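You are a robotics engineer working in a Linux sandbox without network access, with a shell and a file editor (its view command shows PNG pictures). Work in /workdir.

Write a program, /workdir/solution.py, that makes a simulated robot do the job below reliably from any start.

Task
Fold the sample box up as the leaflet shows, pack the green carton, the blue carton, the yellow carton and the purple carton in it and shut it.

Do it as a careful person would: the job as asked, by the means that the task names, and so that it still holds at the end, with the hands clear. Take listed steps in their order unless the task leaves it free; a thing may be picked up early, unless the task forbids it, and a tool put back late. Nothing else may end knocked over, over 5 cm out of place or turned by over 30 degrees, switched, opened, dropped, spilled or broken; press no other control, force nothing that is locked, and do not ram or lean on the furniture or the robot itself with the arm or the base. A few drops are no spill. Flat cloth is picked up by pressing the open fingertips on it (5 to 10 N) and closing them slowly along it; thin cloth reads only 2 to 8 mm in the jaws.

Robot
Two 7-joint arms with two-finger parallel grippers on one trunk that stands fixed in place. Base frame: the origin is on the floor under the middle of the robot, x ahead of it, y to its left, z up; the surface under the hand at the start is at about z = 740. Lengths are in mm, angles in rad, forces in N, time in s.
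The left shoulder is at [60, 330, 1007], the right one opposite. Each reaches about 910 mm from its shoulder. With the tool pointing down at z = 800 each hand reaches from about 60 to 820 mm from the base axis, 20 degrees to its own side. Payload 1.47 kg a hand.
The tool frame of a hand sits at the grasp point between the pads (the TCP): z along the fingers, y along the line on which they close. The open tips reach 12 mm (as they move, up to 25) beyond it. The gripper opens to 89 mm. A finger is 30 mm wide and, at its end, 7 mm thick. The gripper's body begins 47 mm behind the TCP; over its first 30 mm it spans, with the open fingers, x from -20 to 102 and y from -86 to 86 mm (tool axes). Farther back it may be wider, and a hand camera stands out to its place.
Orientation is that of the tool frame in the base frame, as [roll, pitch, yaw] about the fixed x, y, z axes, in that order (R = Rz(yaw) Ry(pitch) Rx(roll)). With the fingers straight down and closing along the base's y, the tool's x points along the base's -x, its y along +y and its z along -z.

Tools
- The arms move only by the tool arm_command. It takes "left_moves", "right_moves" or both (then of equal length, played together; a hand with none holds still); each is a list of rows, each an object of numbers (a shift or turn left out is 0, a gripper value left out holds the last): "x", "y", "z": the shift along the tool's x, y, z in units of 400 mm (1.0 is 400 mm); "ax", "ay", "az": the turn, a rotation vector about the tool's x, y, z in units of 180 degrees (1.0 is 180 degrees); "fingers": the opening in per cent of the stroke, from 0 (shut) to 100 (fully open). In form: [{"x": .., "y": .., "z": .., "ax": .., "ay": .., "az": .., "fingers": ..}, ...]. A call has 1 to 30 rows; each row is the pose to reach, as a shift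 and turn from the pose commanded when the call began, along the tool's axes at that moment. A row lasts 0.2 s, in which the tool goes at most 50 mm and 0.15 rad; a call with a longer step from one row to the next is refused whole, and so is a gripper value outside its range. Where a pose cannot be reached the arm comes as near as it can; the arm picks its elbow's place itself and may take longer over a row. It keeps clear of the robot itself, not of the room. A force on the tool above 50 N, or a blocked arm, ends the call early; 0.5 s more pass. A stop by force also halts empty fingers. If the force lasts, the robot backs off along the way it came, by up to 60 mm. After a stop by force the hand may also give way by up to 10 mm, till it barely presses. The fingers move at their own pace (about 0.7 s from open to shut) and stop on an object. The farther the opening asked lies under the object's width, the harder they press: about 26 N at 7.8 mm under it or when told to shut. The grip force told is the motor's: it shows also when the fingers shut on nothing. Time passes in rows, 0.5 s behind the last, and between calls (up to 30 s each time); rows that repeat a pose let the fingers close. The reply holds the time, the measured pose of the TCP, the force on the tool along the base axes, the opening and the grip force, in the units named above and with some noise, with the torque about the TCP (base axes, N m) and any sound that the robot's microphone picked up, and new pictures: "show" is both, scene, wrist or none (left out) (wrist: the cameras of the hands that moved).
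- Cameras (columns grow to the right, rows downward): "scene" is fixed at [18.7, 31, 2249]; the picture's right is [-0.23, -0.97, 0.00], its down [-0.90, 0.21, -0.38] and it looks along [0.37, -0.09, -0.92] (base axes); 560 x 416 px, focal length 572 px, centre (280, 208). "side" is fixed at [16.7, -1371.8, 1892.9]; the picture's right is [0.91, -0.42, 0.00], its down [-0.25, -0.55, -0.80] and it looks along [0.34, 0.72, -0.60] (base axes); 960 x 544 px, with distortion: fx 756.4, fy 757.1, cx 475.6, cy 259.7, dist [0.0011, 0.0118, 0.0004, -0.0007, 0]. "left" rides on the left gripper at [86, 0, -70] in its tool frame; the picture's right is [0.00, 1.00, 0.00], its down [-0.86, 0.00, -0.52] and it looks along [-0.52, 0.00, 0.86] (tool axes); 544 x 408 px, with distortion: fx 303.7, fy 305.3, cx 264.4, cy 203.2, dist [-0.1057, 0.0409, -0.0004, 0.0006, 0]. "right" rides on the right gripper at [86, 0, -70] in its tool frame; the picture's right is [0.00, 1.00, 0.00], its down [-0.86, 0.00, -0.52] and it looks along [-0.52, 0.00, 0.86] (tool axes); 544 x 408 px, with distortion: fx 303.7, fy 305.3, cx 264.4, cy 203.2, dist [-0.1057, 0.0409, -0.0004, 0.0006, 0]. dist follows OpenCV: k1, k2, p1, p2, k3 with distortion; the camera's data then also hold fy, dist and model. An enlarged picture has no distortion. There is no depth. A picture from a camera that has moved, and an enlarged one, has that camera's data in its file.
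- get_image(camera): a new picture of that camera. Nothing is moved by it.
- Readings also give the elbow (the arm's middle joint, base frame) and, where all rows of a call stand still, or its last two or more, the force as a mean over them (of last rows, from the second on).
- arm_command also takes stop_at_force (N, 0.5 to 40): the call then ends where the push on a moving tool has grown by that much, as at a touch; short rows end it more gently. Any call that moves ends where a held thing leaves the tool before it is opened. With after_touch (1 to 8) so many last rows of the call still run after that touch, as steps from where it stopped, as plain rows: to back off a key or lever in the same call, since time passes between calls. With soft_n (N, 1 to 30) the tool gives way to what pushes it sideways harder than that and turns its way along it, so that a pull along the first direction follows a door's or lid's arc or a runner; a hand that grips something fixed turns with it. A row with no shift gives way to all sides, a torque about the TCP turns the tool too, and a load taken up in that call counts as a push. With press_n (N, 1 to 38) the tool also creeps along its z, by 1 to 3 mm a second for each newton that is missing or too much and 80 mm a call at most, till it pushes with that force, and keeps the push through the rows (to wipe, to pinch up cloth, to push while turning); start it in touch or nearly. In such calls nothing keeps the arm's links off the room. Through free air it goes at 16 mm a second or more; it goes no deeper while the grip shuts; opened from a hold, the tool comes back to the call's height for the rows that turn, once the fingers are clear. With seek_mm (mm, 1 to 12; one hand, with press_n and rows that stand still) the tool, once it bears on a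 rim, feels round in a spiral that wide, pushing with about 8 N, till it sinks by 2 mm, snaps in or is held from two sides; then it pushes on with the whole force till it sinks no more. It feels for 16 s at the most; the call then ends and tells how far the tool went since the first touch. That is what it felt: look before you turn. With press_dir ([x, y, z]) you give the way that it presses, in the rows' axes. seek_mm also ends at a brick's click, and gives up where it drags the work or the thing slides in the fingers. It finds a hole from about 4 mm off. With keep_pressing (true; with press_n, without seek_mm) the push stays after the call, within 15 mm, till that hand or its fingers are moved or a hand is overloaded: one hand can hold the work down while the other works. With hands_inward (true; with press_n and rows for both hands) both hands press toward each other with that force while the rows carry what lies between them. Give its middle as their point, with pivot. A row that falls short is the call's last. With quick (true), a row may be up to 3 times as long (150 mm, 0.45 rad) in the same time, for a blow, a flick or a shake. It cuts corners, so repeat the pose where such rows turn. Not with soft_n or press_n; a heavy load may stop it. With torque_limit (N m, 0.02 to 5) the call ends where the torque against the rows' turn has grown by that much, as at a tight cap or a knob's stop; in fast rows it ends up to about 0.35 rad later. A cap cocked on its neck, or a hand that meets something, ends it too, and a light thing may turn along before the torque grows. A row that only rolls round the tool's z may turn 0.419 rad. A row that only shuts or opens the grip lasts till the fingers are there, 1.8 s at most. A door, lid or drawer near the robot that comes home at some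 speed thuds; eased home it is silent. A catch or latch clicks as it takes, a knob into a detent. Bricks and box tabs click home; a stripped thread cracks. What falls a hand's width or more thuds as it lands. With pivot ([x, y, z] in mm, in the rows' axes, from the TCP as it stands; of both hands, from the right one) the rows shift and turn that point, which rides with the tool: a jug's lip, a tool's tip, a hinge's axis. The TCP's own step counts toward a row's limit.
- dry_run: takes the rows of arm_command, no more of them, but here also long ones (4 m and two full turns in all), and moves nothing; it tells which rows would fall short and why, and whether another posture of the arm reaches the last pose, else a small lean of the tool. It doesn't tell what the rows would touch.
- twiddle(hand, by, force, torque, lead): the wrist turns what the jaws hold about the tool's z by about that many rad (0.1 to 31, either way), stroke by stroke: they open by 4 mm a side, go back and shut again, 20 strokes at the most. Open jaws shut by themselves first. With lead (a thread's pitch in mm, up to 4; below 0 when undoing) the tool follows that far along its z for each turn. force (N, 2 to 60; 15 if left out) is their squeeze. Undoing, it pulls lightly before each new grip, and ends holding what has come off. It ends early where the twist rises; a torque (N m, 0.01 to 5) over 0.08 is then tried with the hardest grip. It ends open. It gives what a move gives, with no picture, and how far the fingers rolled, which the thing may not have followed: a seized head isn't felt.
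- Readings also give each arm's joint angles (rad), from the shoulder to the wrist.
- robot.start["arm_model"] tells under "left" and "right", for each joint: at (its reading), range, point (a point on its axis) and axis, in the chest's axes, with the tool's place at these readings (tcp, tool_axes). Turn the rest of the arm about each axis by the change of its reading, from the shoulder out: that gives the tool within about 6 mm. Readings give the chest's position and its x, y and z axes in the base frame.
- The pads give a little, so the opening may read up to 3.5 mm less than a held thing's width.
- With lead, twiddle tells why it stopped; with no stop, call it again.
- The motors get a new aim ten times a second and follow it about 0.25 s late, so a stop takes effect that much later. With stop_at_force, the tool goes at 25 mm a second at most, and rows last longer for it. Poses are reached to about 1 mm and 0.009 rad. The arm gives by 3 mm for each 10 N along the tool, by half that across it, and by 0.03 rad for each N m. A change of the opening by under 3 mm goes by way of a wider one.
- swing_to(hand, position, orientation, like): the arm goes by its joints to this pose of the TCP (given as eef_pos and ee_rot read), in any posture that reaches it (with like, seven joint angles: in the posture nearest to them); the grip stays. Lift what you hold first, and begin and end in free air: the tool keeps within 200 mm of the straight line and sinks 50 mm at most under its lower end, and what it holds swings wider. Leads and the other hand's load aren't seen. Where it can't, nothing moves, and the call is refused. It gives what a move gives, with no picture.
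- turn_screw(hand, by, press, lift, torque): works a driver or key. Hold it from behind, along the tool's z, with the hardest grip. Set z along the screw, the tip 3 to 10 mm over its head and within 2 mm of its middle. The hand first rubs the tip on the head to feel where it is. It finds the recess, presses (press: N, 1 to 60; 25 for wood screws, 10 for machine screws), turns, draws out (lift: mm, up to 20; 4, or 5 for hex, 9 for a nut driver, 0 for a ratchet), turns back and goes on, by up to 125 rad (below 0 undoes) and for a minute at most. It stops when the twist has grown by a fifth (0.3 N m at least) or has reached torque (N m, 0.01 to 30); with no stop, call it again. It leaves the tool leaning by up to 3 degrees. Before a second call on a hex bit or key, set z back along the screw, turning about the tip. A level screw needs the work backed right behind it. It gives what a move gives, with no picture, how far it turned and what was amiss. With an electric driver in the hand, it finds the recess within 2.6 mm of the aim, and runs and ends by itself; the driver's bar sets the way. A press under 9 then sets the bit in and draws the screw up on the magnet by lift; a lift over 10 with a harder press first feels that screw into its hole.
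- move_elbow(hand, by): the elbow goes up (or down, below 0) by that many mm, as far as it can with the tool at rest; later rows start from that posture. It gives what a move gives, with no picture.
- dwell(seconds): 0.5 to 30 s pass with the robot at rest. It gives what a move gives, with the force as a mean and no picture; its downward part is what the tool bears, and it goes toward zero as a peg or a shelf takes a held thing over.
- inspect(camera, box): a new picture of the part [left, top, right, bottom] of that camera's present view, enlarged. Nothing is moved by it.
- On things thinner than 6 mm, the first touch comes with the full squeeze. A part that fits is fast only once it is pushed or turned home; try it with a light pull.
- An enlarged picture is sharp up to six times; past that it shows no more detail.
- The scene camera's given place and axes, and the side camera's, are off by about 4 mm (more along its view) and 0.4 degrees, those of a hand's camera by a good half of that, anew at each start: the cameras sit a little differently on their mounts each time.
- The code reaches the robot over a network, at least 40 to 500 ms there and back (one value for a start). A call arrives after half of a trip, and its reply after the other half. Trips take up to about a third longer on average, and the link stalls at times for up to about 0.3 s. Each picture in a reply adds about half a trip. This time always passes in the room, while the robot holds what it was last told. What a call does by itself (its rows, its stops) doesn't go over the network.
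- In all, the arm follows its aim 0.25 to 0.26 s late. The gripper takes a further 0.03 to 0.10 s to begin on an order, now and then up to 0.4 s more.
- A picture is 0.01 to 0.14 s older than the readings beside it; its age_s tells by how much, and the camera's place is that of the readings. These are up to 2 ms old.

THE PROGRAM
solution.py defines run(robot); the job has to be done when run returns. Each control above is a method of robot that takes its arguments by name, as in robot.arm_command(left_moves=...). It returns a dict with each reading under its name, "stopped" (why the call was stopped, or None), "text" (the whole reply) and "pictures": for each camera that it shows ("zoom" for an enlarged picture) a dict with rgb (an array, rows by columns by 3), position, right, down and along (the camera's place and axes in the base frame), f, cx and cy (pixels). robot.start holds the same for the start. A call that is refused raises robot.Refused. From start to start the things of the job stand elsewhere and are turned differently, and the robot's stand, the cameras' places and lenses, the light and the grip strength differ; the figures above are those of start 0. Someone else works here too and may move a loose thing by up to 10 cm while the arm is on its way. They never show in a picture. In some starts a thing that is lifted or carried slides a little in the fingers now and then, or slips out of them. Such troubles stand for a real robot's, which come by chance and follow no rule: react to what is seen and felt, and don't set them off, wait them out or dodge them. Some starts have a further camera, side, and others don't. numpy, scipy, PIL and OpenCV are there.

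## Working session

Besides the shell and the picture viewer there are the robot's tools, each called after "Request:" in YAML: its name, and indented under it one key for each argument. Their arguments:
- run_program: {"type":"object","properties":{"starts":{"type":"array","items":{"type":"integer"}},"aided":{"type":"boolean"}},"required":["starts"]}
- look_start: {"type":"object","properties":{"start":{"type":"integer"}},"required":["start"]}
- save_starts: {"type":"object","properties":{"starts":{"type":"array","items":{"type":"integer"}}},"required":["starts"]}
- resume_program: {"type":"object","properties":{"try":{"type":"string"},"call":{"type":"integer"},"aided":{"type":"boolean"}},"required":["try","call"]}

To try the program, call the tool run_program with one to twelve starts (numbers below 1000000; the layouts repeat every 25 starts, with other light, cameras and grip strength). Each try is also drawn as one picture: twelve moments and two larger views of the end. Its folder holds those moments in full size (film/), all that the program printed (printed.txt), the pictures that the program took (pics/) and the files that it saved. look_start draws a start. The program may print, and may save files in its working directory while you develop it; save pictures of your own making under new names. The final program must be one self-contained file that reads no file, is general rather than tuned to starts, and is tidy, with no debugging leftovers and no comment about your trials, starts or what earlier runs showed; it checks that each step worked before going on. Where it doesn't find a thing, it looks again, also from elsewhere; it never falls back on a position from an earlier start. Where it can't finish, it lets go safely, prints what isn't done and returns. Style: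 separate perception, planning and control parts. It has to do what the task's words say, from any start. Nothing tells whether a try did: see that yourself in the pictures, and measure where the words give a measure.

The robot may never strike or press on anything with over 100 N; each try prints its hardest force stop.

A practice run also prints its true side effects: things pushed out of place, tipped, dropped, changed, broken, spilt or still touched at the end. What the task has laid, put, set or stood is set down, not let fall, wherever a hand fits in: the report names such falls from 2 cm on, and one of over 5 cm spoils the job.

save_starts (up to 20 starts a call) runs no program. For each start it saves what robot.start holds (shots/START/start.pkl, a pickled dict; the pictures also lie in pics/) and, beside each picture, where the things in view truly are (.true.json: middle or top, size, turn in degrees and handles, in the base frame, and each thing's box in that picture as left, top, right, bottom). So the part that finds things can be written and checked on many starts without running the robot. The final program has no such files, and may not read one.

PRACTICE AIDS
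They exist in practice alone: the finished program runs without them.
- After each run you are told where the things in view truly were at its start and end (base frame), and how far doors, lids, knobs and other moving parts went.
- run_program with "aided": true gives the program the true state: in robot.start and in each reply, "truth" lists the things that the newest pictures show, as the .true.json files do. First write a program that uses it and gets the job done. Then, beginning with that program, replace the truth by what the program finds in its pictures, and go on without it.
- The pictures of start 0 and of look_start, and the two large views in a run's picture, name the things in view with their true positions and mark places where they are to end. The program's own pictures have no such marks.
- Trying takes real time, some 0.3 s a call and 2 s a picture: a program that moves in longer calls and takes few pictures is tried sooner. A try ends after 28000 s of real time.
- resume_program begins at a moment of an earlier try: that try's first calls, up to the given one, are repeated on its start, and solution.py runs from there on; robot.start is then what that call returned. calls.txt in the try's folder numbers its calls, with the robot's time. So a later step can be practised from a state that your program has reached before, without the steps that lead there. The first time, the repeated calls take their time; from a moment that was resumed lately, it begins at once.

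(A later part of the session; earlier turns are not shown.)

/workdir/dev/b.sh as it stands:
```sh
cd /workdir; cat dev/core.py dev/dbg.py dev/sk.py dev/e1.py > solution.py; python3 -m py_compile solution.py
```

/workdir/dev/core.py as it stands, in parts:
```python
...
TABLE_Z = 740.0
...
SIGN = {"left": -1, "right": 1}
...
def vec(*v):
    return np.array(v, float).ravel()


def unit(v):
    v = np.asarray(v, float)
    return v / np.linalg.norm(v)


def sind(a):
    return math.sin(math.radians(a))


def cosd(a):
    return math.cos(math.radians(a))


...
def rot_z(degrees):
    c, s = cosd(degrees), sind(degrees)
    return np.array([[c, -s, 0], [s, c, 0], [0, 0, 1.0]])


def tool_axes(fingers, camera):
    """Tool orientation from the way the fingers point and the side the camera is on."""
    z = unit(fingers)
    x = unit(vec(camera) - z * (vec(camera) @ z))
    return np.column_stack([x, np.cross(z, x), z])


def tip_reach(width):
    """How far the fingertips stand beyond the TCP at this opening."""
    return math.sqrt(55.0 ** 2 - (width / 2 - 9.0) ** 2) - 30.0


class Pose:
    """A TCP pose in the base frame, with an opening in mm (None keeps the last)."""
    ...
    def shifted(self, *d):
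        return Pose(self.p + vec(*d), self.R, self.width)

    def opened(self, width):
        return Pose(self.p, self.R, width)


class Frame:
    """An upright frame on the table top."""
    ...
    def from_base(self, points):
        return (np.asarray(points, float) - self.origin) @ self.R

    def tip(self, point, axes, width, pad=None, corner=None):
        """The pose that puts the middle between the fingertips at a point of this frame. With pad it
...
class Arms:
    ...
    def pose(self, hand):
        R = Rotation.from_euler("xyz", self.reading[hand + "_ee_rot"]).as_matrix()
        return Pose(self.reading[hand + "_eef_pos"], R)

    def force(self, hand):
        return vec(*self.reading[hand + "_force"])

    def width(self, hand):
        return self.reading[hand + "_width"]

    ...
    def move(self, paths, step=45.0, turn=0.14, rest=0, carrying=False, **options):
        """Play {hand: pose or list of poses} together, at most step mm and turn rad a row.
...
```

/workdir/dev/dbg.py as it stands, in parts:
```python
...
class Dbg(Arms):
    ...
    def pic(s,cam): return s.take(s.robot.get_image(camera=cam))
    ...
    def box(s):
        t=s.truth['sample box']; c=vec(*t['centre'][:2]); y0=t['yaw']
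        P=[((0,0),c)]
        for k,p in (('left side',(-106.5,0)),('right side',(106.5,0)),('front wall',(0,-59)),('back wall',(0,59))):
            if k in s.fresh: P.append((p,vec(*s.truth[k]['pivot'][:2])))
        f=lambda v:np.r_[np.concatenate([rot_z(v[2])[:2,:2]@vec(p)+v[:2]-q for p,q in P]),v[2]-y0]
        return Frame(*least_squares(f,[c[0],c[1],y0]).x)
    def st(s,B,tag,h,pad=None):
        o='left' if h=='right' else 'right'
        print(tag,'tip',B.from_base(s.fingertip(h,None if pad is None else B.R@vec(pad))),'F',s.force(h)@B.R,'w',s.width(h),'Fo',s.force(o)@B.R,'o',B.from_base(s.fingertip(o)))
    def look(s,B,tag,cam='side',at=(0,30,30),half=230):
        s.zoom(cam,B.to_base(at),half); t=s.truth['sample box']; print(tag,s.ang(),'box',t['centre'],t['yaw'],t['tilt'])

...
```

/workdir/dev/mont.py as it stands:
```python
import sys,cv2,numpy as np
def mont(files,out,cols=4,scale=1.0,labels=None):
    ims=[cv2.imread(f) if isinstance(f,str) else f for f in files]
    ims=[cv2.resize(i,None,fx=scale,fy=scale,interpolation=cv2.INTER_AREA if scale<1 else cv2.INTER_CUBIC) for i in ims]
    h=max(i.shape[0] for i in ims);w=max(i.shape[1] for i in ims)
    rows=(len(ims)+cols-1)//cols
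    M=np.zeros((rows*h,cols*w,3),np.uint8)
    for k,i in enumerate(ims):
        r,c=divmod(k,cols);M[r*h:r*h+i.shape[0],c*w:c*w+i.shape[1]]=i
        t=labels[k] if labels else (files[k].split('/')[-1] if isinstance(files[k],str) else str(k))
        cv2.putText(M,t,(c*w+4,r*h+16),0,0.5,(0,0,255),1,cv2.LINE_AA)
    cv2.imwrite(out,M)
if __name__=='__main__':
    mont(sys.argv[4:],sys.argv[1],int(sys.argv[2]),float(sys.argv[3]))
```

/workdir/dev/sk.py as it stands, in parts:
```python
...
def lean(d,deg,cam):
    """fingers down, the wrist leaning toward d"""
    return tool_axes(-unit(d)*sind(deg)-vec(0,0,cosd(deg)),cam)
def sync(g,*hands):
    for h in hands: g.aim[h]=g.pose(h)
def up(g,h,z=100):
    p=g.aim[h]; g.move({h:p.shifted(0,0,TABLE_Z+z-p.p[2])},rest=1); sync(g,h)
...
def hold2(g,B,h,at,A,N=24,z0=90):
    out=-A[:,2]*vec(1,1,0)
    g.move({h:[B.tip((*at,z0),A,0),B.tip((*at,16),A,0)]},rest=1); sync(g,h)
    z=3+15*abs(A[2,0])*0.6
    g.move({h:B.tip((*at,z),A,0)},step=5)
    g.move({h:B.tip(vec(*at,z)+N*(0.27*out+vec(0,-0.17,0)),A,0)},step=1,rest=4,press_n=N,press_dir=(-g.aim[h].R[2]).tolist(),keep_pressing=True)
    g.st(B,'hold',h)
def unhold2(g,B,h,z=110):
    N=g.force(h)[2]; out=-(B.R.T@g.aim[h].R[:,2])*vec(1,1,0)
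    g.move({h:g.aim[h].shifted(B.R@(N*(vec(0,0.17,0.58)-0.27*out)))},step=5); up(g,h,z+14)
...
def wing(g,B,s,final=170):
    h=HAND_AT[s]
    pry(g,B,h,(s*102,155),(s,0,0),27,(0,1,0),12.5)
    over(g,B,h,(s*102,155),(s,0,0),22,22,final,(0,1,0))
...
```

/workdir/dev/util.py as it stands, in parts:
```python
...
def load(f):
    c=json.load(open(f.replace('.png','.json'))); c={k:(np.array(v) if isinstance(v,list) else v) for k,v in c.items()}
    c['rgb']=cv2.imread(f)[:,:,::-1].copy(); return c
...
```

Request:
resume_program:
  try: "023_start0"
  call: 97
  aided: true

```text
start 0: the program ran to its end; ended at 277 s after 47 calls; force stops 0; side effects: sb box lid is still touched; picture: runs/029_start0/film.png
truly, at the start (base frame, mm): sample box middle [542.0, 40.0, 742.0], turned 166.0 degrees; green carton middle [721.0, 269.0, 750.0], turned -174.0 degrees; sample box inside top [541.0, 38.0, 743.0], turned 166.0 degrees; blue carton middle [690.0, 185.0, 750.0], turned -108.0 degrees; yellow carton middle [402.0, -325.0, 750.0], turned 160.0 degrees; purple carton middle [534.0, -446.0, 750.0], turned 95.0 degrees; sample box lid flap middle [490.0, -169.0, 742.0], turned to -0.0 degrees (shut 90.0, open 0.0); sample box right lid wing middle [394.0, -78.0, 742.0], turned to 0.0 degrees (shut 90.0, open 0.0); sample box lid middle [506.0, -104.0, 742.0], turned to 0.0 degrees (shut 90.0, open 0.0); sample box back wall middle [523.0, -35.0, 742.0], turned to -0.0 degrees (shut 90.0, open 0.0); sample box right back ear middle [403.0, -4.0, 742.0], turned to 0.0 degrees (shut 90.0, open 0.0); sample box left lid wing middle [616.0, -134.0, 742.0], turned to 0.0 degrees (shut 90.0, open 0.0); sample box left back ear middle [643.0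, -64.0, 742.0], turned to 0.0 degrees (shut 90.0, open 0.0); sample box right side middle [421.0, 70.0, 742.0], turned to -0.0 degrees (shut 90.0, open 0.0); sample box left side middle [662.0, 10.0, 742.0], turned to -0.0 degrees (shut 90.0, open 0.0); sample box front wall middle [560.0, 114.0, 742.0], turned to -0.0 degrees (shut 90.0, open 0.0)
truly, at the end (base frame, mm): sample box middle [452.0, -21.0, 758.0], turned -90.0 degrees; green carton middle [721.0, 269.0, 750.0], turned -174.0 degrees; sample box inside top [454.0, -21.0, 759.0], turned -90.0 degrees; blue carton middle [690.0, 185.0, 750.0], turned -108.0 degrees; yellow carton middle [402.0, -325.0, 750.0], turned 160.0 degrees; purple carton middle [534.0, -446.0, 750.0], turned 95.0 degrees; sample box left lid wing middle [602.0, 93.0, 742.0], turned to 0.9 degrees (shut 90.0, open 0.0); sample box lid middle [599.0, -22.0, 741.0], turned to 6.7 degrees (shut 90.0, open 0.0); sample box left back ear middle [510.0, 65.0, 763.0], turned to 93.3 degrees (shut 90.0, open 0.0); sample box right lid wing middle [600.0, -123.0, 754.0], turned to 94.3 degrees (shut 90.0, open 0.0); sample box back wall middle [527.0, -22.0, 743.0], turned to 5.9 degrees (shut 90.0, open 0.0); sample box lid flap middle [650.0, -22.0, 755.0], turned to 102.0 degrees (shut 90.0, open 0.0); sample box right back ear middle [509.0, -108.0, 763.0], turned to 93.1 degrees (shut 90.0, open 0.0); sample box left side middle [457.0, 85.0, 776.0], turned to 90.3 degrees (shut 90.0, open 0.0); sample box right side middle [455.0, -128.0, 776.0], turned to 90.3 degrees (shut 90.0, open 0.0); sample box inner wall middle [405.0, -21.0, 787.0], turned to 87.5 degrees (shut 90.0, open 0.0)
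truly, parts that move: sample box lid flap turns from 90 (shut) to 0 (open) degrees: -0 at the start, -10.8 to 172 on the way, 102 at the end; sample box right lid wing turns from 90 (shut) to 0 (open) degrees: 0 at the start, 0 to 159.7 on the way, 94.3 at the end; sample box lid turns from 90 (shut) to 0 (open) degrees: 0 at the start, -0.1 to 75.8 on the way, 6.7 at the end; sample box back wall turns from 90 (shut) to 0 (open) degrees: -0 at the start, -0 to 38.3 on the way, 5.9 at the end; sample box right back ear turns from 90 (shut) to 0 (open) degrees: 0 at the start, 0 to 93.2 on the way, 93.1 at the end; sample box left lid wing turns from 90 (shut) to 0 (open) degrees: 0 at the start, 0 to 0.9 on the way, 0.9 at the end; sample box left back ear turns from 90 (shut) to 0 (open) degrees: 0 at the start, 0 to 93.5 on the way, 93.3 at the end; sample box right side turns from 90 (shut) to 0 (open) degrees: -0 at the start, -0 to 90.3 on the way, 90.3 at the end
=-0 llw=-0 box [450.0, -21.0, 741.0] -89.0 0
 seated lbe=94 ls=90 bw=0 wt=92 rfe=89 iw=87 fw=89 rs=90 rbe=93 lid=-0 box [450.0, -21.0, 741.0] -89.0 0
hold tip [-30.3 -20.6   5.4] F [-6.  -5.  32.8] w 0.4 Fo [ 0.5 -0.2 -0.2] o [148.9  -0.5 109.6]
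held lbe=94 ls=90 bw=0 wt=92 rfe=89 iw=87 fw=89 rs=90 rbe=93 lid=-0 box [451.0, -21.0, 741.0] -89.0 0
edge tip [125.5 186.8   0.9] F [3.4 7.9 0.1] w 51.9 Fo [-5.2 -5.4 33.6] o [-30.2 -22.2   5.4]
lift tip [125.   60.4 113. ] F [1.7 0.9 3. ] w 50.4 Fo [-3.8 -5.9 33.6] o [-30.1 -22.1   5.4]
  lbe=93 ls=90 bw=31 wt=92 iw=87 fw=89 rs=90 rbe=93 lid=76 rlw=2 box [450.0, -22.0, 741.0] -90.0 0
slid tip [ 70.3  52.1 138.5] F [ 0.   0.2 -0.4] w 50.4 Fo [-4.5 -4.2 32.1] o [-30.1 -21.6   5.4]
  lbe=93 ls=90 bw=38 wt=92 iw=87 fw=89 lid=68 llw=-0 rlw=2 lf=-0 box [450.0, -22.0, 741.0] -90.0 0
pinch tip [ 69.4  52.5 139.1] F [-1.8  2.   0.7] w 4.3 Fo [-3.7 -3.4 32. ] o [-30.2 -21.5   5.2]
  lbe=93 ls=90 bw=34 wt=92 iw=87 fw=89 lid=73 llw=-0 rlw=1 lf=-11 box [451.0, -22.0, 741.0] -90.0 0
half tip [ 71.3 155.8 104.9] F [0.  2.1 4.6] w 3.2 Fo [-4.7 -3.6 32.5] o [-30.1 -21.5   5.2]
  lbe=93 ls=90 bw=0 wt=92 iw=87 fw=89 rs=90 lid=55 rlw=1 lf=33 box [451.0, -22.0, 741.0] -90.0 0
down tip [ 71.6 201.9  15.7] F [ 2.3 -3.  14.6] w 3.5 Fo [-3.5 -4.1 31.3] o [-30.1 -21.5   5.3]
  lbe=93 ls=90 bw=0 wt=92 rfe=89 iw=87 fw=89 lid=-0 rlw=1 lf=87 box [451.0, -22.0, 741.0] -90.0 0
free lbe=93 ls=90 wt=91 rfe=89 iw=87 fw=89 rbe=93 lid=6 rlw=1 lf=87 box [452.0, -22.0, 757.0] -90.0 11
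hold tip [-54.4 136.5   5.3] F [-2.9 -7.3 34.1] w 0.4 Fo [ 2.9 -1.3 12.2] o [ 71.3 202.1  15.6]
held lbe=93 ls=90 bw=6 wt=91 iw=87 rbe=93 lid=6 llw=1 rlw=1 lf=88 box [452.0, -23.0, 757.0] -90.0 12
over tip [ 35.6 184.4   3.4] F [1.9 2.1 7.9] w 46.2 Fo [-3.7 -7.8 33.6] o [-53.9 136.4   5.3]
  lbe=93 ls=90 bw=6 iw=87 rs=90 rbe=93 lid=7 llw=1 rlw=1 lf=172 box [451.0, -21.0, 758.0] -91.0 12
 rest lbe=93 ls=90 bw=6 wt=91 iw=87 rbe=93 lid=7 llw=1 rlw=1 lf=102 box [451.0, -21.0, 758.0] -91.0 12
edge tip [132.1 155.    0.5] F [14.6 -1.4  2.4] w 47.6 Fo [-2.9 -6.5 33.3] o [-54.  136.7   5.3]
lift tip [109.9 156.4  26.1] F [ 5.3 -2.3 10.3] w 46.1 Fo [-3.8 -6.2 32.9] o [-54.1 136.9   5.3]
over tip [ 81.5 155.9  11.8] F [2.7 0.4 1.5] w 45.4 Fo [-3.2 -6.5 33.4] o [-54.  137.1   5. ]
  lbe=93 ls=90 bw=6 iw=88 rs=90 rbe=93 lid=7 llw=1 rlw=160 lf=102 box [452.0, -21.0, 758.0] -90.0 13
wing lbe=93 ls=90 bw=6 iw=88 rs=90 rbe=93 lid=7 llw=1 rlw=94 lf=102 box [452.0, -21.0, 758.0] -90.0 13
```

```bash
cd /workdir
cat >> dev/sk.py <<'E'
def raise2(g,B,X=60):
    h='right'; out=vec(0,1,0)
    def T(a,p,dz=0): return B.tip((X,60.5+141*cosd(a)-p,1.5+141*sind(a)-14+dz),lean(out,6*max(0,1-a/50),(1,0,0)),80,out)
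    g.move({h:[T(11,-12,80),T(11,-12)]},rest=1); sync(g,h)
    g.move({h:[T(11,7)]},step=5); g.st(B,'edge',h,out)
    g.move({h:[T(a,8*(1-a/150),-6*a/90) for a in (14,19,25,32,40,48,56,64,72,80,86)]},step=22,rest=5); g.st(B,'up',h,out); g.look(B,' ',at=(0,100,80))
    g.move({h:[T(70,0),T(55,0),T(40,-15),T(40,-15,90)]},step=35); g.look(B,' rest',at=(0,100,80))
def backwall(g,B,y0=165,X=40,deg=28):
    h='right'
    def T(y,z,x=X): return B.tip((x,y,z),lean((0,1,0),deg,(0,1,0)),0,corner=(0,-1,0))
    g.move({h:[T(y0,110,190),T(y0,18,190)]},rest=1); sync(g,h)
    g.move({h:[T(y0,18),T(120,18),T(95,18)]},step=20,rest=1); g.st(B,'behind',h); g.look(B,' ',at=(0,100,80))
    g.move({h:[T(56+31*cosd(b),3+28*sind(b)) for b in (40,50,60,70,80,90)]},step=8,rest=10); g.st(B,'wall',h); g.look(B,' ',at=(0,100,80))
    g.move({h:[T(85,22),T(y0,22),T(y0,22,190),T(y0-30,130,190)]},step=35); g.look(B,' rest',at=(0,100,80))
def pack(g,B,name,X):
    t=g.truth[name+' carton']; c=vec(*t['centre']); h='left' if c[1]>B.y else 'right'
    cam=rot_z(t['yaw'])[:,0]; cam=cam*np.sign(cam@(c-vec(60,-SIGN[h]*330,0)))
    R=tool_axes((0,0,-1),cam); P=lambda z,w:Pose((c[0],c[1],TABLE_Z+z+tip_reach(70)),R,w)
    g.move({h:[P(150,88),P(40,88)]},rest=1); sync(g,h)
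    g.move({h:[P(7,88),P(7,62)]},step=20,rest=3); print(name,'w',g.width(h))
    g.move({h:P(150,62)},rest=3,carrying=True); print(' weight',g.force(h))
    A=lean((1,0,0),0,(np.sign((B.R.T@cam)[0]),0,0))
    T=lambda z,w:B.tip((X,2,z),A,70).opened(w)
    g.move({h:[T(150,62),T(50,62)]},carrying=True,rest=1); 
    g.move({h:[T(10,62)]},step=12,rest=1,carrying=True); g.st(B,' set',h)
    g.move({h:[T(10,75),T(10,75),T(50,75),T(150,75)]},step=25)
    g.move({h:B.tip((SIGN[h]*260,-20,170),A,75)})
    g.look(B,' packed',cam='scene',at=(0,30,30)); print(' ',B.from_base(g.truth[name+' carton']['centre']))
def close(g,B,X=15):
    S=lambda y,z=26:B.tip((X,y,z),lean((0,-1,0),15,(0,-1,0)),80,corner=(0,1,0))
    g.move({'left':[B.tip((-200,-20,170),lean((1,0,0),0,(0,1,0)),80),B.tip((-120,-60,150),lean((1,0,0),0,(1,0,0)),80),S(-70,100),S(-70)]},rest=1); sync(g,'left')
    g.move({'left':S(-60.5)},step=4)
    h='right'
    def T(y,z,deg=28,x=X): return B.tip((x,y,z),lean((0,1,0),deg,(0,1,0)),0,corner=(0,-1,0))
    g.move({h:[T(165,150,x=190),T(165,22,x=190)]},rest=1); sync(g,h)
    g.move({h:[T(165,22),T(95,22)]},step=20,rest=1); g.st(B,'behind',h); g.look(B,' ',at=(0,50,60))
    g.move({h:[T(75,26),T(62,29),T(54,31)]},step=6,rest=1); g.st(B,'wall',h); g.look(B,' ',at=(0,50,60))
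    for path in ([T(53,45,20),T(46,57,15)],[T(38,53,10),T(32,46,5)],[T(28,40,0)],[T(26,34,0)],[T(24,28,0)]):
        g.move({h:path},step=5,rest=1); g.st(B,'lid',h); g.look(B,' ',at=(0,20,40),half=170)
E
cat > dev/e1.py <<'E'

def run(robot):
    g=Dbg(robot); B=Frame(452,-22,-90)
    hold2(g,B,'right',(50,140),lean((1,0,0),12,(1,0,0)),34,90)
    unhold2(g,B,'left',90)
    wing(g,B,-1,163); g.look(B,'wing',at=(0,100,30))
    unhold2(g,B,'right',110); up(g,'left',120); g.look(B,'free',at=(0,100,30)); B=g.box()
    hold2(g,B,'left',(-30,-22),lean((-1,0,0),12,(-1,0,0)),32,110); g.look(B,'held'); B=g.box()
    raise2(g,B); backwall(g,B)
    unhold2(g,B,'left',150); g.move({'left':g.aim['left'].shifted(0,220,0)}); g.pic('scene'); g.look(B,'free'); B=g.box()
    for name,X in (('green',-64),('blue',-21.5),('yellow',21.5),('purple',64)):
        pack(g,B,name,X); B=g.box()
    print('CLOSE',g.reading['time_s'])
    close(g,B)
E
sh dev/b.sh
```

```text
(no output)
```

Request:
resume_program:
  try: "029_start0"
  call: 144
  aided: true

```text
start 0: the program ran to its end; ended at 458 s after 93 calls; force stops 0; side effects: sb box front is still touched; picture: runs/030_start0/film.png
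truly, at the start (base frame, mm): sample box middle [542.0, 40.0, 742.0], turned 166.0 degrees; green carton middle [721.0, 269.0, 750.0], turned -174.0 degrees; sample box inside top [541.0, 38.0, 743.0], turned 166.0 degrees; blue carton middle [690.0, 185.0, 750.0], turned -108.0 degrees; yellow carton middle [402.0, -325.0, 750.0], turned 160.0 degrees; purple carton middle [534.0, -446.0, 750.0], turned 95.0 degrees; sample box lid flap middle [490.0, -169.0, 742.0], turned to -0.0 degrees (shut 90.0, open 0.0); sample box right lid wing middle [394.0, -78.0, 742.0], turned to 0.0 degrees (shut 90.0, open 0.0); sample box lid middle [506.0, -104.0, 742.0], turned to 0.0 degrees (shut 90.0, open 0.0); sample box back wall middle [523.0, -35.0, 742.0], turned to -0.0 degrees (shut 90.0, open 0.0); sample box right back ear middle [403.0, -4.0, 742.0], turned to 0.0 degrees (shut 90.0, open 0.0); sample box left lid wing middle [616.0, -134.0, 742.0], turned to 0.0 degrees (shut 90.0, open 0.0); sample box left back ear middle [643.0, -64.0, 742.0], turned to 0.0 degrees (shut 90.0, open 0.0); sample box right side middle [421.0, 70.0, 742.0], turned to -0.0 degrees (shut 90.0, open 0.0); sample box left side middle [662.0, 10.0, 742.0], turned to -0.0 degrees (shut 90.0, open 0.0); sample box front wall middle [560.0, 114.0, 742.0], turned to -0.0 degrees (shut 90.0, open 0.0)
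truly, at the end (base frame, mm): sample box middle [465.0, -14.0, 741.0], turned -72.0 degrees; green carton middle [446.0, 48.0, 753.0], turned 107.0 degrees; sample box inside top [466.0, -14.0, 743.0], turned -72.0 degrees; blue carton middle [459.0, 7.0, 753.0], turned -73.0 degrees; yellow carton middle [473.0, -34.0, 753.0], turned 108.0 degrees; purple carton middle [487.0, -75.0, 753.0], turned 108.0 degrees; sample box wall top middle [411.0, -31.0, 776.0], turned to 91.1 degrees (shut 90.0, open 0.0); sample box front wall middle [408.0, -32.0, 759.0], turned to 89.1 degrees (shut 90.0, open 0.0); sample box inner wall middle [415.0, -30.0, 759.0], turned to 87.7 degrees (shut 90.0, open 0.0); sample box lid middle [602.0, 30.0, 766.0], turned to 14.9 degrees (shut 90.0, open 0.0); sample box back wall middle [538.0, 9.0, 744.0], turned to 7.2 degrees (shut 90.0, open 0.0); sample box right front ear middle [437.0, -112.0, 759.0], turned to 89.4 degrees (shut 90.0, open 0.0); sample box right back ear middle [544.0, -79.0, 759.0], turned to 88.5 degrees (shut 90.0, open 0.0); sample box right lid wing middle [639.0, -79.0, 767.0], turned to -0.1 degrees (shut 90.0, open 0.0); sample box lid flap middle [661.0, 49.0, 791.0], turned to 0.1 degrees (shut 90.0, open 0.0); sample box right side middle [497.0, -116.0, 759.0], turned to 90.2 degrees (shut 90.0, open 0.0)
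truly, parts that move: sample box lid flap turns from 90 (shut) to 0 (open) degrees: -0 at the start, -6.7 to 0.2 on the way, 0.1 at the end; sample box right lid wing turns from 90 (shut) to 0 (open) degrees: 0 at the start, -0.1 to 1.6 on the way, -0.1 at the end; sample box lid turns from 90 (shut) to 0 (open) degrees: 0 at the start, -0.1 to 79.4 on the way, 14.9 at the end; sample box back wall turns from 90 (shut) to 0 (open) degrees: -0 at the start, -0 to 46.5 on the way, 7.2 at the end; sample box right back ear turns from 90 (shut) to 0 (open) degrees: 0 at the start, 0 to 93.2 on the way, 88.5 at the end; sample box left lid wing turns from 90 (shut) to 0 (open) degrees: 0 at the start, 0 to 0.5 on the way, 0.5 at the end; sample box left back ear turns from 90 (shut) to 0 (open) degrees: 0 at the start, 0 to 93.5 on the way, 91.6 at the end; sample box right side turns from 90 (shut) to 0 (open) degrees: -0 at the start, -0 to 90.3 on the way, 90.2 at the end
.0, 741.0] -72.0 0
  [64.2  2.8 13. ]
CLOSE 427.8
   ! right hand out of reach, approached as far as the arm can: row 9 (row 9: the arm is stretched; short by 7.0 mm and 0.052 rad)
   ! right hand out of reach, approached as far as the arm can: row 1 (row 1: the arm is stretched; short by 10.0 mm and 0.017 rad)
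behind tip [200.9 123.4 142.9] F [ 0.3 -1.  -0.9] w 0.0 Fo [-1.  -0.2 -0.1] o [ 15.4 -74.1  22.3]
  lid=15 bw=7 lbe=92 rbe=88 rlw=-0 rs=90 ls=90 iw=88 wt=91 fw=89 box [465.0, -14.0, 741.0] -72.0 0
   ! right hand out of reach, approached as far as the arm can: row 6 (row 6: the arm would meet the other arm; short by 6.0 mm and 0.017 rad)
wall tip [29.6 90.8 28.7] F [-0.4  0.  -0.3] w 0.0 Fo [ 0.4 -1.1 -0.4] o [ 15.4 -74.1  22.3]
  lid=15 bw=7 lf=0 lbe=92 rbe=88 rlw=-0 rs=90 iw=88 wt=91 fw=89 box [465.0, -14.0, 741.0] -72.0 0
   ! right hand out of reach, approached as far as the arm can: row 1 (row 1: the arm would meet the other arm; short by 5.0 mm and 0.017 rad)
lid tip [29.6 90.8 28.7] F [0.6 0.6 0. ] w 0.0 Fo [ 1.  -0.9  0.3] o [ 15.4 -74.1  22.3]
  lid=15 bw=7 lf=0 rbe=88 rlw=-0 rs=90 iw=88 wt=91 fw=89 rfe=89 box [465.0, -14.0, 741.0] -72.0 0
   ! right hand out of reach, approached as far as the arm can: row 1 (row 1: the arm would meet the other arm; short by 5.0 mm and 0.035 rad)
lid tip [29.6 90.8 28.7] F [ 0.1 -0.3 -0.6] w 0.0 Fo [0.2 0.2 0. ] o [ 15.5 -74.   22.3]
  lid=15 bw=7 lf=0 rbe=88 rlw=-0 rs=90 iw=88 wt=91 fw=89 rfe=89 box [465.0, -14.0, 741.0] -72.0 0
   ! right hand out of reach, approached as far as the arm can: row 1 (row 1: the arm would meet the other arm; short by 5.0 mm and 0.035 rad)
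lid tip [29.6 90.8 28.7] F [ 0.  -0.6  0.6] w 0.0 Fo [-0.6 -0.   0.3] o [ 15.5 -74.   22.3]
  lid=15 bw=7 lf=0 rbe=88 rlw=-0 rs=90 iw=88 wt=91 fw=89 rfe=89 box [465.0, -14.0, 741.0] -72.0 0
   ! right hand out of reach, approached as far as the arm can: row 1 (row 1: the arm would meet the other arm; short by 5.0 mm and 0.035 rad)
lid tip [29.6 90.8 28.7] F [ 0.   0.  -0.4] w 0.0 Fo [0.2 0.  0.2] o [ 15.5 -74.   22.3]
  lid=15 bw=7 lf=0 rbe=88 rlw=-0 rs=90 iw=88 wt=91 fw=89 rfe=89 box [465.0, -14.0, 741.0] -72.0 0
   ! right hand out of reach, approached as far as the arm can: row 1 (row 1: the arm would meet the other arm; short by 5.0 mm and 0.035 rad)
lid tip [29.6 90.8 28.7] F [ 0.4 -0.4  0.1] w 0.0 Fo [ 1.3 -0.2  0.5] o [ 15.5 -74.   22.2]
  lid=15 bw=7 lf=0 rbe=88 rlw=-0 rs=90 iw=88 wt=91 fw=89 rfe=89 box [465.0, -14.0, 741.0] -72.0 0
```

```bash
cd /workdir; head -60 runs/030_start0/printed.txt | cut -c1-200; wc -l runs/029_start0/calls.txt runs/030_start0/calls.txt; sed -n '140,148p' runs/030_start0/calls.txt; tail -3 runs/029_start0/calls.txt
```

```text
hold tip [ 49.9 141.6   5.1] F [ 1.3 -6.7 33.2] w 0.0 Fo [-3.1 -6.9 32.6] o [-56.5 134.9   5.4]
edge tip [-119.9  156.1    3.4] F [-3.   0.2  5.2] w 45.5 Fo [ 0.6 -8.  35. ] o [ 49.7 141.9   5.1]
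lift tip [-104.7  155.3   20.9] F [-0.1  0.1 -1.1] w 45.1 Fo [ 0.7 -7.6 35.4] o [ 49.7 142.    5.1]
over tip [-82.  155.1   9.6] F [0.5 0.5 0.1] w 45.1 Fo [ 1.1 -6.8 35. ] o [ 49.7 142.1   5.3]
   ! taken
  lid=11 bw=7 lf=0 lbe=93 rbe=93 llw=0 rlw=0 rs=90 ls=90 iw=88 box [464.0, -11.0, 766.0] -73.0 18
wing lid=11 bw=7 lf=0 lbe=93 rbe=93 llw=0 rlw=0 rs=90 ls=90 iw=88 box [464.0, -11.0, 766.0] -73.0 18
free lid=16 bw=9 lf=0 lbe=93 rbe=93 llw=0 rlw=-0 rs=90 ls=90 wt=91 box [460.0, -12.0, 741.0] -73.0 0
hold tip [-29.5 -22.4   5.4] F [-9.2 -0.7 33.8] w 0.1 Fo [ 0.1 -0.2  0.6] o [ 95.7 109.5  80.2]
held lid=16 bw=9 lbe=93 rbe=93 rlw=-0 rs=90 ls=90 iw=88 wt=91 fw=89 box [461.0, -13.0, 741.0] -73.0 0
edge tip [ 60.1 191.6  14. ] F [ 0.4 -0.7  0. ] w 79.6 Fo [-8.6 -0.5 32.2] o [-30.2 -22.7   5.4]
up tip [ 60.6  67.2 122.2] F [0.3 0.6 0.4] w 79.6 Fo [-7.  -0.7 32.2] o [-29.8 -22.7   5.4]
  lid=14 bw=7 lbe=93 rbe=93 rlw=-0 rs=90 ls=90 iw=88 wt=91 fw=89 box [461.0, -13.0, 741.0] -73.0 0
 rest bw=7 lf=0 lbe=93 rbe=93 rlw=-0 rs=90 ls=90 iw=88 wt=91 fw=89 box [461.0, -13.0, 741.0] -73.0 0
   ! right hand out of reach, approached as far as the arm can: row 7 (row 7: the arm is stretched; short by 13.0 mm and 0.14 rad)
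   ! right hand out of reach, approached as far as the arm can: row 1 (row 1: the arm is stretched; short by 17.0 mm and 0.087 rad)
behind tip [122.9 159.4 128.8] F [ 0.7 -0.6  0. ] w 0.0 Fo [-5.8 -0.3 31.6] o [-29.4 -22.6   5.4]
  bw=7 lf=0 lbe=93 rbe=93 rlw=-0 rs=90 ls=90 iw=88 wt=91 fw=89 box [461.0, -14.0, 741.0] -73.0 0
wall tip [39.6 69.3 24. ] F [-0.6  0.6  1.2] w 0.0 Fo [-4.3  0.8 30.9] o [-28.8 -22.5   5.4]
  lid=14 bw=7 lbe=93 rbe=93 rlw=-0 rs=90 ls=90 iw=88 wt=91 fw=89 box [461.0, -14.0, 741.0] -73.0 0
   ! right hand out of reach, approached as far as the arm can: row 2 (row 2: the arm is stretched; short by 27.0 mm and 0.0 rad)
 rest lid=12 bw=2 lf=0 lbe=93 rbe=93 rlw=-0 ls=90 iw=88 wt=91 fw=89 box [461.0, -14.0, 741.0] -73.0 0
   ! taken
free lid=14 bw=6 lf=0 lbe=93 rbe=93 llw=0 rlw=-0 rs=90 iw=88 wt=91 box [462.0, -14.0, 747.0] -73.0 5
green w 70.0
 weight [ 0.2  0.3 -0.6]
 set tip [-65.4   0.9   9.7] F [ 1.2 -0.2  2.5] w 70.0 Fo [-0.4 -0.4  0.2] o [37.6 98.  16.1]
 packed lid=14 bw=2 lf=0 lbe=92 rbe=93 llw=0 rlw=-0 rs=90 iw=88 wt=91 box [462.0, -14.0, 741.0] -73.0 0
  [-64.4   0.9  13. ]
blue w 70.0
 weight [-1.3  0.3 -1.5]
 set tip [-22.6   1.7   9.4] F [1.3 1.4 0.3] w 70.0 Fo [-1.   0.2  0.8] o [38.1 97.6 15.9]
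 packed lid=14 bw=2 lf=0 lbe=92 rbe=93 llw=0 rlw=-0 rs=90 iw=88 wt=91 box [463.0, -15.0, 741.0] -72.0 0
  [-21.6   1.6  13. ]
yellow w 70.3
 weight [-0.1 -0.1 -1.5]
 set tip [22.6  1.7 10. ] F [0.2 1.2 0.7] w 70.3 Fo [-0.5  0.2  0.7] o [-262.6  -19.5  168.8]
 packed bw=7 lbe=92 rbe=93 llw=0 rlw=-0 rs=90 ls=90 iw=88 wt=91 fw=89 box [463.0, -15.0, 741.0] -72.0 0
  [21.7  1.3 13. ]
purple w 70.1
 weight [-0.6 -0.2 -2.1]
 set tip [65.1  3.5  9.6] F [-0.1 -0.8  1.9] w 70.1 Fo [-0.3  0.1 -0.2] o [-262.4  -19.3  168.8]
 packed bw=7 lbe=92 rbe=88 llw=0 rlw=-0 rs=90 ls=90 iw=88 wt=91 fw=89 box [463.0, -15.0, 741.0] -72.0 0
  [64.2  2.8 13. ]
CLOSE 427.8
   ! right hand out of reach, approached as far as the arm can: row 9 (row 9: the arm is stretched; short by 7.0 mm and 0.052 rad)
   ! right hand out of reach, approached as far as the arm can: row 1 (row 1: the arm is stretched; short by 10.0 mm and 0.017 rad)
behind tip [200.9 123.4 142.9] F [ 0.3 -1.  -0.9] w 0.0 Fo [-1.  -0.2 -0.1] o [ 15.4 -74.1  22.3]
  lid=15 bw=7 lbe=92 rbe=88 rlw=-0 rs=90 ls=90 iw=88 wt=91 fw=89 box [465.0, -14.0, 741.0] -72.0 0
   ! right hand out of reach, approached as far as the arm can: row 6 (row 6: the arm would meet the other arm; short by 6.0 mm and 0.017 rad)
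wall tip [29.6 90.8 28.7] F [-0.4  0.  -0.3] w 0.0 Fo [ 0.4 -1.1 -0.4] o [ 15.4 -74.1  22.3]
  lid=15 bw=7 lf=0 lbe=92 rbe=88 rlw=-0 rs=90 iw=88 wt=91 fw=89 box [465.0, -14.0, 741.0] -72.0 0
   ! right hand out of reach, approached as far as the arm can: row 1 (row 1: the arm would meet the other arm; short by 5.0 mm and 0.017 rad)
lid tip [29.6 90.8 28.7] F [0.6 0.6 0. ] w 0.0 Fo [ 1.  -0.9  0.3] o [ 15.4 -74.1  22.3]
  lid=15 bw=7 lf=0 rbe=88 rlw=-0 rs=90 iw=88 wt=91 fw=89 rfe=89 box [465.0, -14.0, 741.0] -72.0 0
   ! right hand out of reach, approached as far as the arm can: row 1 (row 1: the arm would meet the other arm; short by 5.0 mm and 0.035 rad)
lid tip [29.6 90.8 28.7] F [ 0.1 -0.3 -0.6] w 0.0 Fo [0.2 0.2 0. ] o [ 15.5 -74.   22.3]
  lid=15 bw=7 lf=0 rbe=88 rlw=-0 rs=90 iw=88 wt=91 fw=89 rfe=89 box [465.0, -14.0, 741.0] -72.0 0
   ! right hand out of reach, approached as far as the arm can: row 1 (row 1: the arm would meet the other arm; short by 5.0 mm and 0.035 rad)
lid tip [29.6 90.8 28.7] F [ 0.  -0.6  0.6] w 0.0 Fo [-0.6 -0.   0.3] o [ 15.5 -74.   22.3]
 144 runs/029_start0/calls.txt
 237 runs/030_start0/calls.txt
 381 total
140 265.1 s arm_command
141 271.7 s dwell
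142 271.9 s inspect
143 274.4 s arm_command
144 274.6 s inspect
145 278.4 s arm_command
146 279.6 s arm_command
147 282.5 s arm_command
148 283.9 s arm_command
142 274.2 s inspect
143 276.8 s arm_command
144 276.9 s inspect
```

View /workdir/runs/030_start0/film.png

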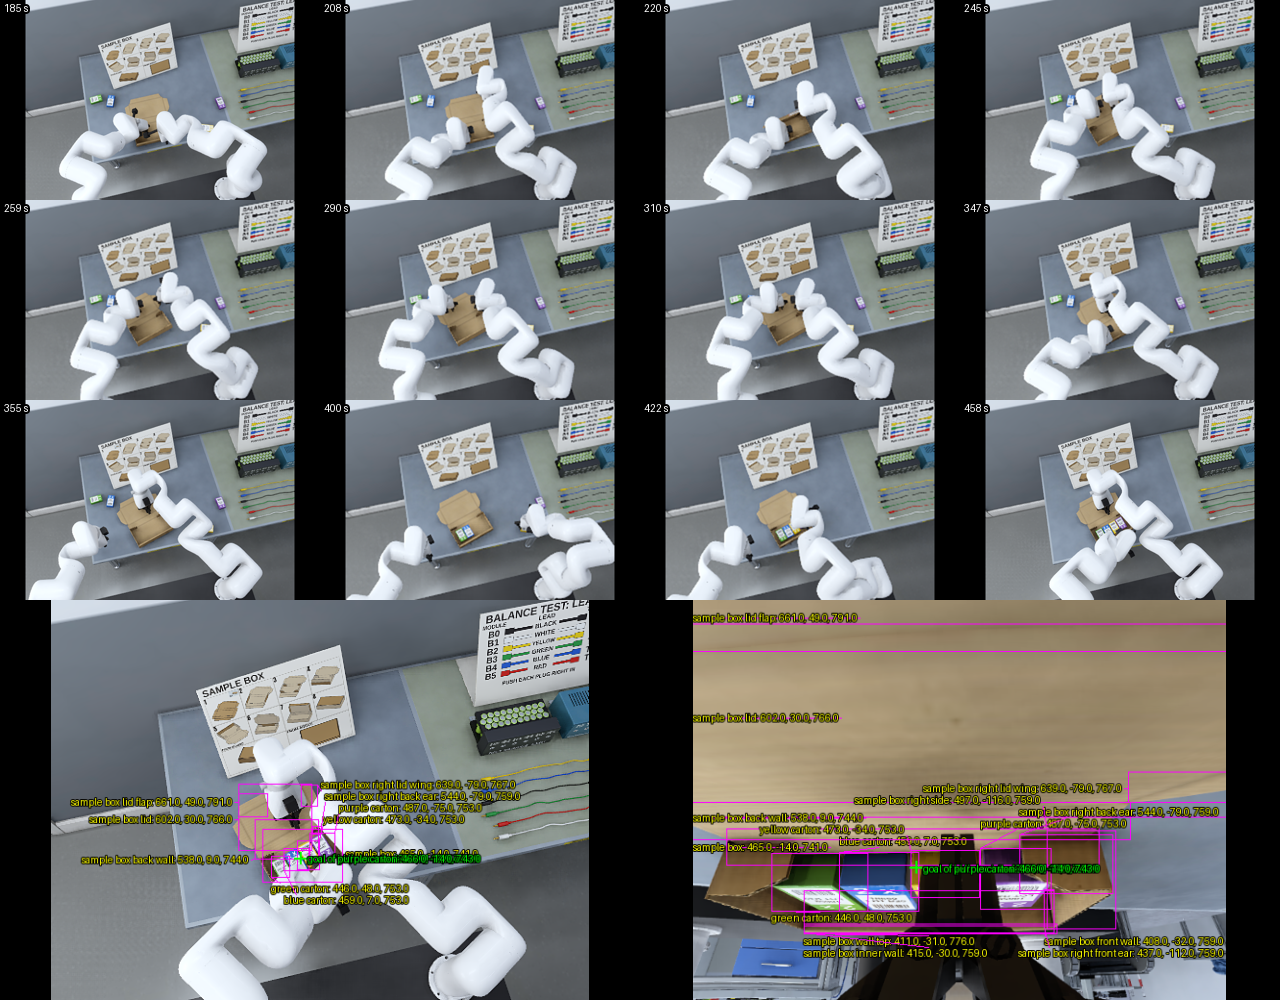

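```bash
cd /workdir
ls runs/030_start0/pics | grep png | tr '\n' ' '; echo; ls runs/029_start0/pics | grep png | tr '\n' ' '; sed -n '108,132p' runs/030_start0/calls.txt | tr '\n' ';'; echo; sed -n '108,132p' runs/029_start0/calls.txt | tr '\n' ';'; ls runs/030_start0/film
```

```text
183_zoom.png 197_side.png 198_zoom.png 200_zoom.png 204_zoom.png 209_zoom.png 213_zoom.png 215_zoom.png 218_zoom.png 222_zoom.png 224_zoom.png 228_scene.png 229_zoom.png 237_zoom.png 246_zoom.png 255_zoom.png 264_zoom.png 270_zoom.png 274_zoom.png 276_zoom.png 278_zoom.png 280_zoom.png 282_zoom.png 284_zoom.png 
128_zoom.png 131_side.png 132_zoom.png 134_zoom.png 142_zoom.png 147_zoom.png 149_zoom.png 152_zoom.png 154_zoom.png 156_zoom.png 159_zoom.png 164_zoom.png 168_zoom.png 171_zoom.png 179_zoom.png 181_zoom.png 108 201.7 s arm_command;109 204.4 s arm_command;110 204.5 s inspect;111 208.5 s arm_command;112 210.8 s arm_command;113 214.8 s arm_command;114 215.0 s inspect;115 217.3 s arm_command;116 217.5 s inspect;117 219.6 s arm_command;118 219.7 s inspect;119 221.5 s arm_command;120 221.6 s inspect;121 223.4 s arm_command;122 223.6 s inspect;123 225.1 s arm_command;124 226.4 s arm_command;125 226.5 s inspect;126 228.9 s arm_command;127 230.1 s arm_command;128 233.0 s arm_command;129 233.1 s inspect;130 235.8 s arm_command;131 238.5 s arm_command;132 245.1 s dwell;
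108 201.8 s arm_command;109 204.4 s arm_command;110 204.6 s inspect;111 208.6 s arm_command;112 211.2 s arm_command;113 215.1 s arm_command;114 215.2 s inspect;115 217.6 s arm_command;116 217.8 s inspect;117 219.9 s arm_command;118 220.1 s inspect;119 221.8 s arm_command;120 222.0 s inspect;121 223.7 s arm_command;122 223.9 s inspect;123 225.4 s arm_command;124 226.7 s arm_command;125 226.8 s inspect;126 229.2 s arm_command;127 231.2 s arm_command;128 234.1 s arm_command;129 234.2 s inspect;130 236.2 s arm_command;131 238.9 s arm_command;132 245.5 s dwell;00_185s.png
01_208s.png
02_220s.png
03_245s.png
04_259s.png
05_290s.png
06_310s.png
07_347s.png
08_355s.png
09_400s.png
10_422s.png
11_458s.png
```

```bash
cd /workdir; python3 dev/mont.py dev/m1.png 3 0.62 runs/029_start0/pics/147_zoom.png runs/029_start0/pics/152_zoom.png runs/029_start0/pics/154_zoom.png runs/029_start0/pics/156_zoom.png runs/030_start0/film/02_220s.png runs/030_start0/film/03_245s.png; python3 -c "
from PIL import Image; print(Image.open('runs/030_start0/film/02_220s.png').size)"
```

```text
(640, 400)
```

View /workdir/dev/m1.png

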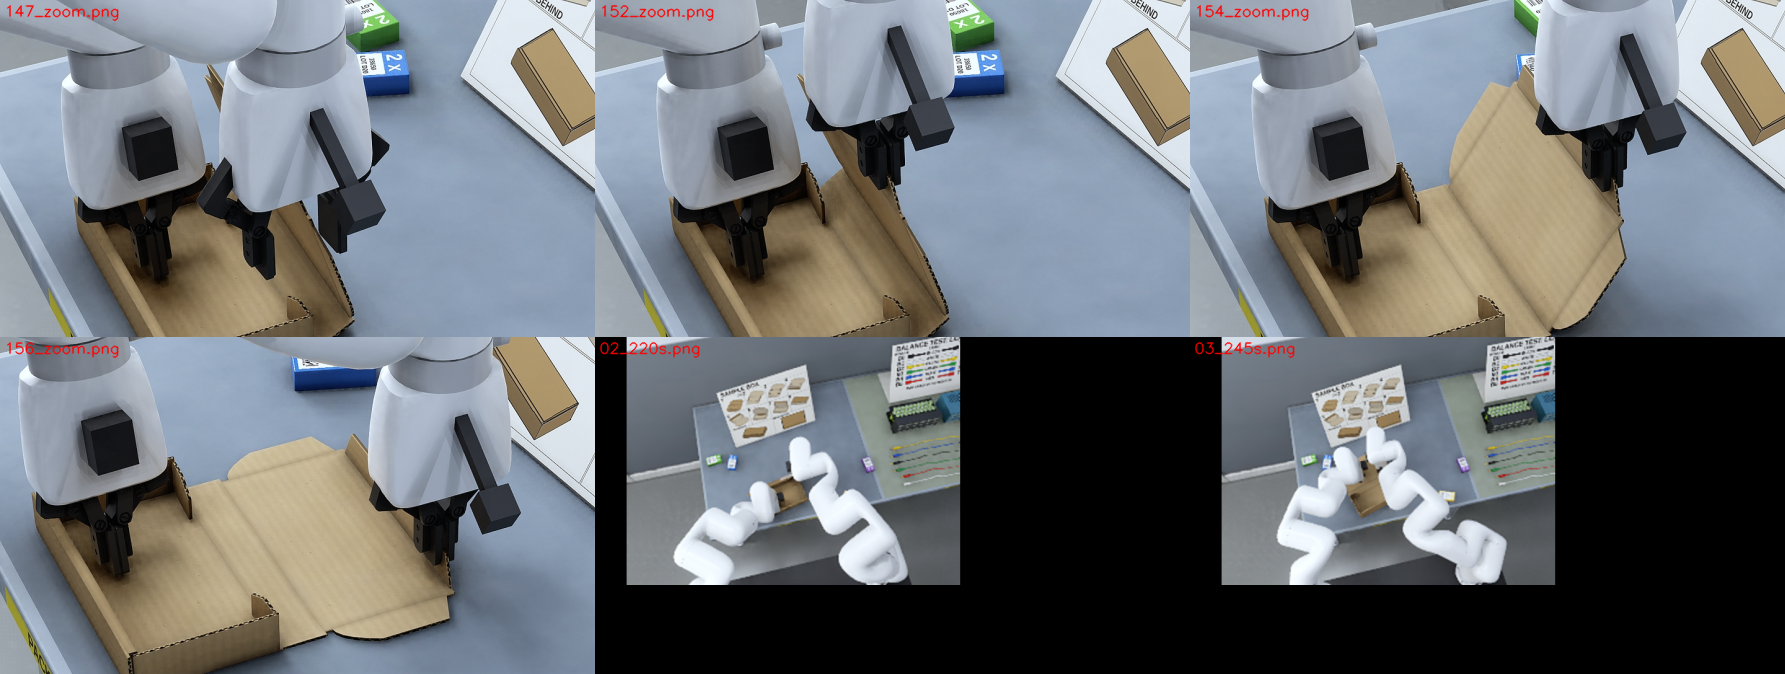

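```bash
cd /workdir; cat dev/util.py; cat > /tmp/ov.py <<'E'
import json,cv2,numpy as np
exec(open('dev/core.py').read())
def lean(d,deg,cam): return tool_axes(-unit(d)*sind(deg)-vec(0,0,cosd(deg)),cam)
B=Frame(451,-22,-90)
def draw(name,pose,out):
    c=json.load(open(name+'.json')); im=cv2.imread(name+'.png'); 
    def P(p):
        d=pose.p+pose.R@vec(p)-vec(c['position']); z=d@c['along']; return np.array([c['cx']+c['f']*(d@c['right'])/z,c['cy']+c['f']*(d@c['down'])/z])
    im=cv2.resize(im,None,fx=2,fy=2,interpolation=cv2.INTER_CUBIC)
    def box(x,y,z,col):
        pts=[(a,b,d) for a in x for b in y for d in z]
        for i,p in enumerate(pts):
            for q in pts[i+1:]:
                if sum(u!=v for u,v in zip(p,q))==1: cv2.line(im,tuple((2*P(p)).astype(int)),tuple((2*P(q)).astype(int)),col,1)
    box((-15,15),(-7,7),(24,-20),(0,255,255)); box((-55,-30),(-20,20),(-75,-115),(0,0,255)); box((-20,20),(-60,60),(-47,-130),(0,255,0))
    u,v=(2*P((0,0,-60))).astype(int); return im[max(0,v-330):v+330,max(0,u-300):u+300]
a=draw('runs/029_start0/pics/156_zoom',B.tip((-30.1,-21.5,5.3),lean((-1,0,0),12,(-1,0,0)),0),0)
b=draw('runs/027_start0/pics/155_zoom',B.tip((56.3,75.3,31.2),lean((0,1,0),20,(0,1,0)),0),0)
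H=max(a.shape[0],b.shape[0]); pad=lambda i:np.pad(i,((0,H-i.shape[0]),(0,0),(0,0)))
cv2.imwrite('dev/m1.png',np.hstack([pad(a),pad(b)]))
E
python3 /tmp/ov.py
```

```text
import json,cv2,numpy as np,glob
def load(f):
    c=json.load(open(f.replace('.png','.json'))); c={k:(np.array(v) if isinstance(v,list) else v) for k,v in c.items()}
    c['rgb']=cv2.imread(f)[:,:,::-1].copy(); return c
def proj(c,P):
    d=np.asarray(P,float)-c['position']; z=d@c['along']; x=d@c['right']/z; y=d@c['down']/z
    if 'dist' in c:
        k1,k2,p1,p2,k3=c['dist']; r2=x*x+y*y; s=1+k1*r2+k2*r2**2+k3*r2**3
        x,y=x*s+2*p1*x*y+p2*(r2+2*x*x),y*s+p1*(r2+2*y*y)+2*p2*x*y
    return np.stack([c['cx']+c['f']*x,c['cy']+c.get('fy',c['f'])*y],-1)
```

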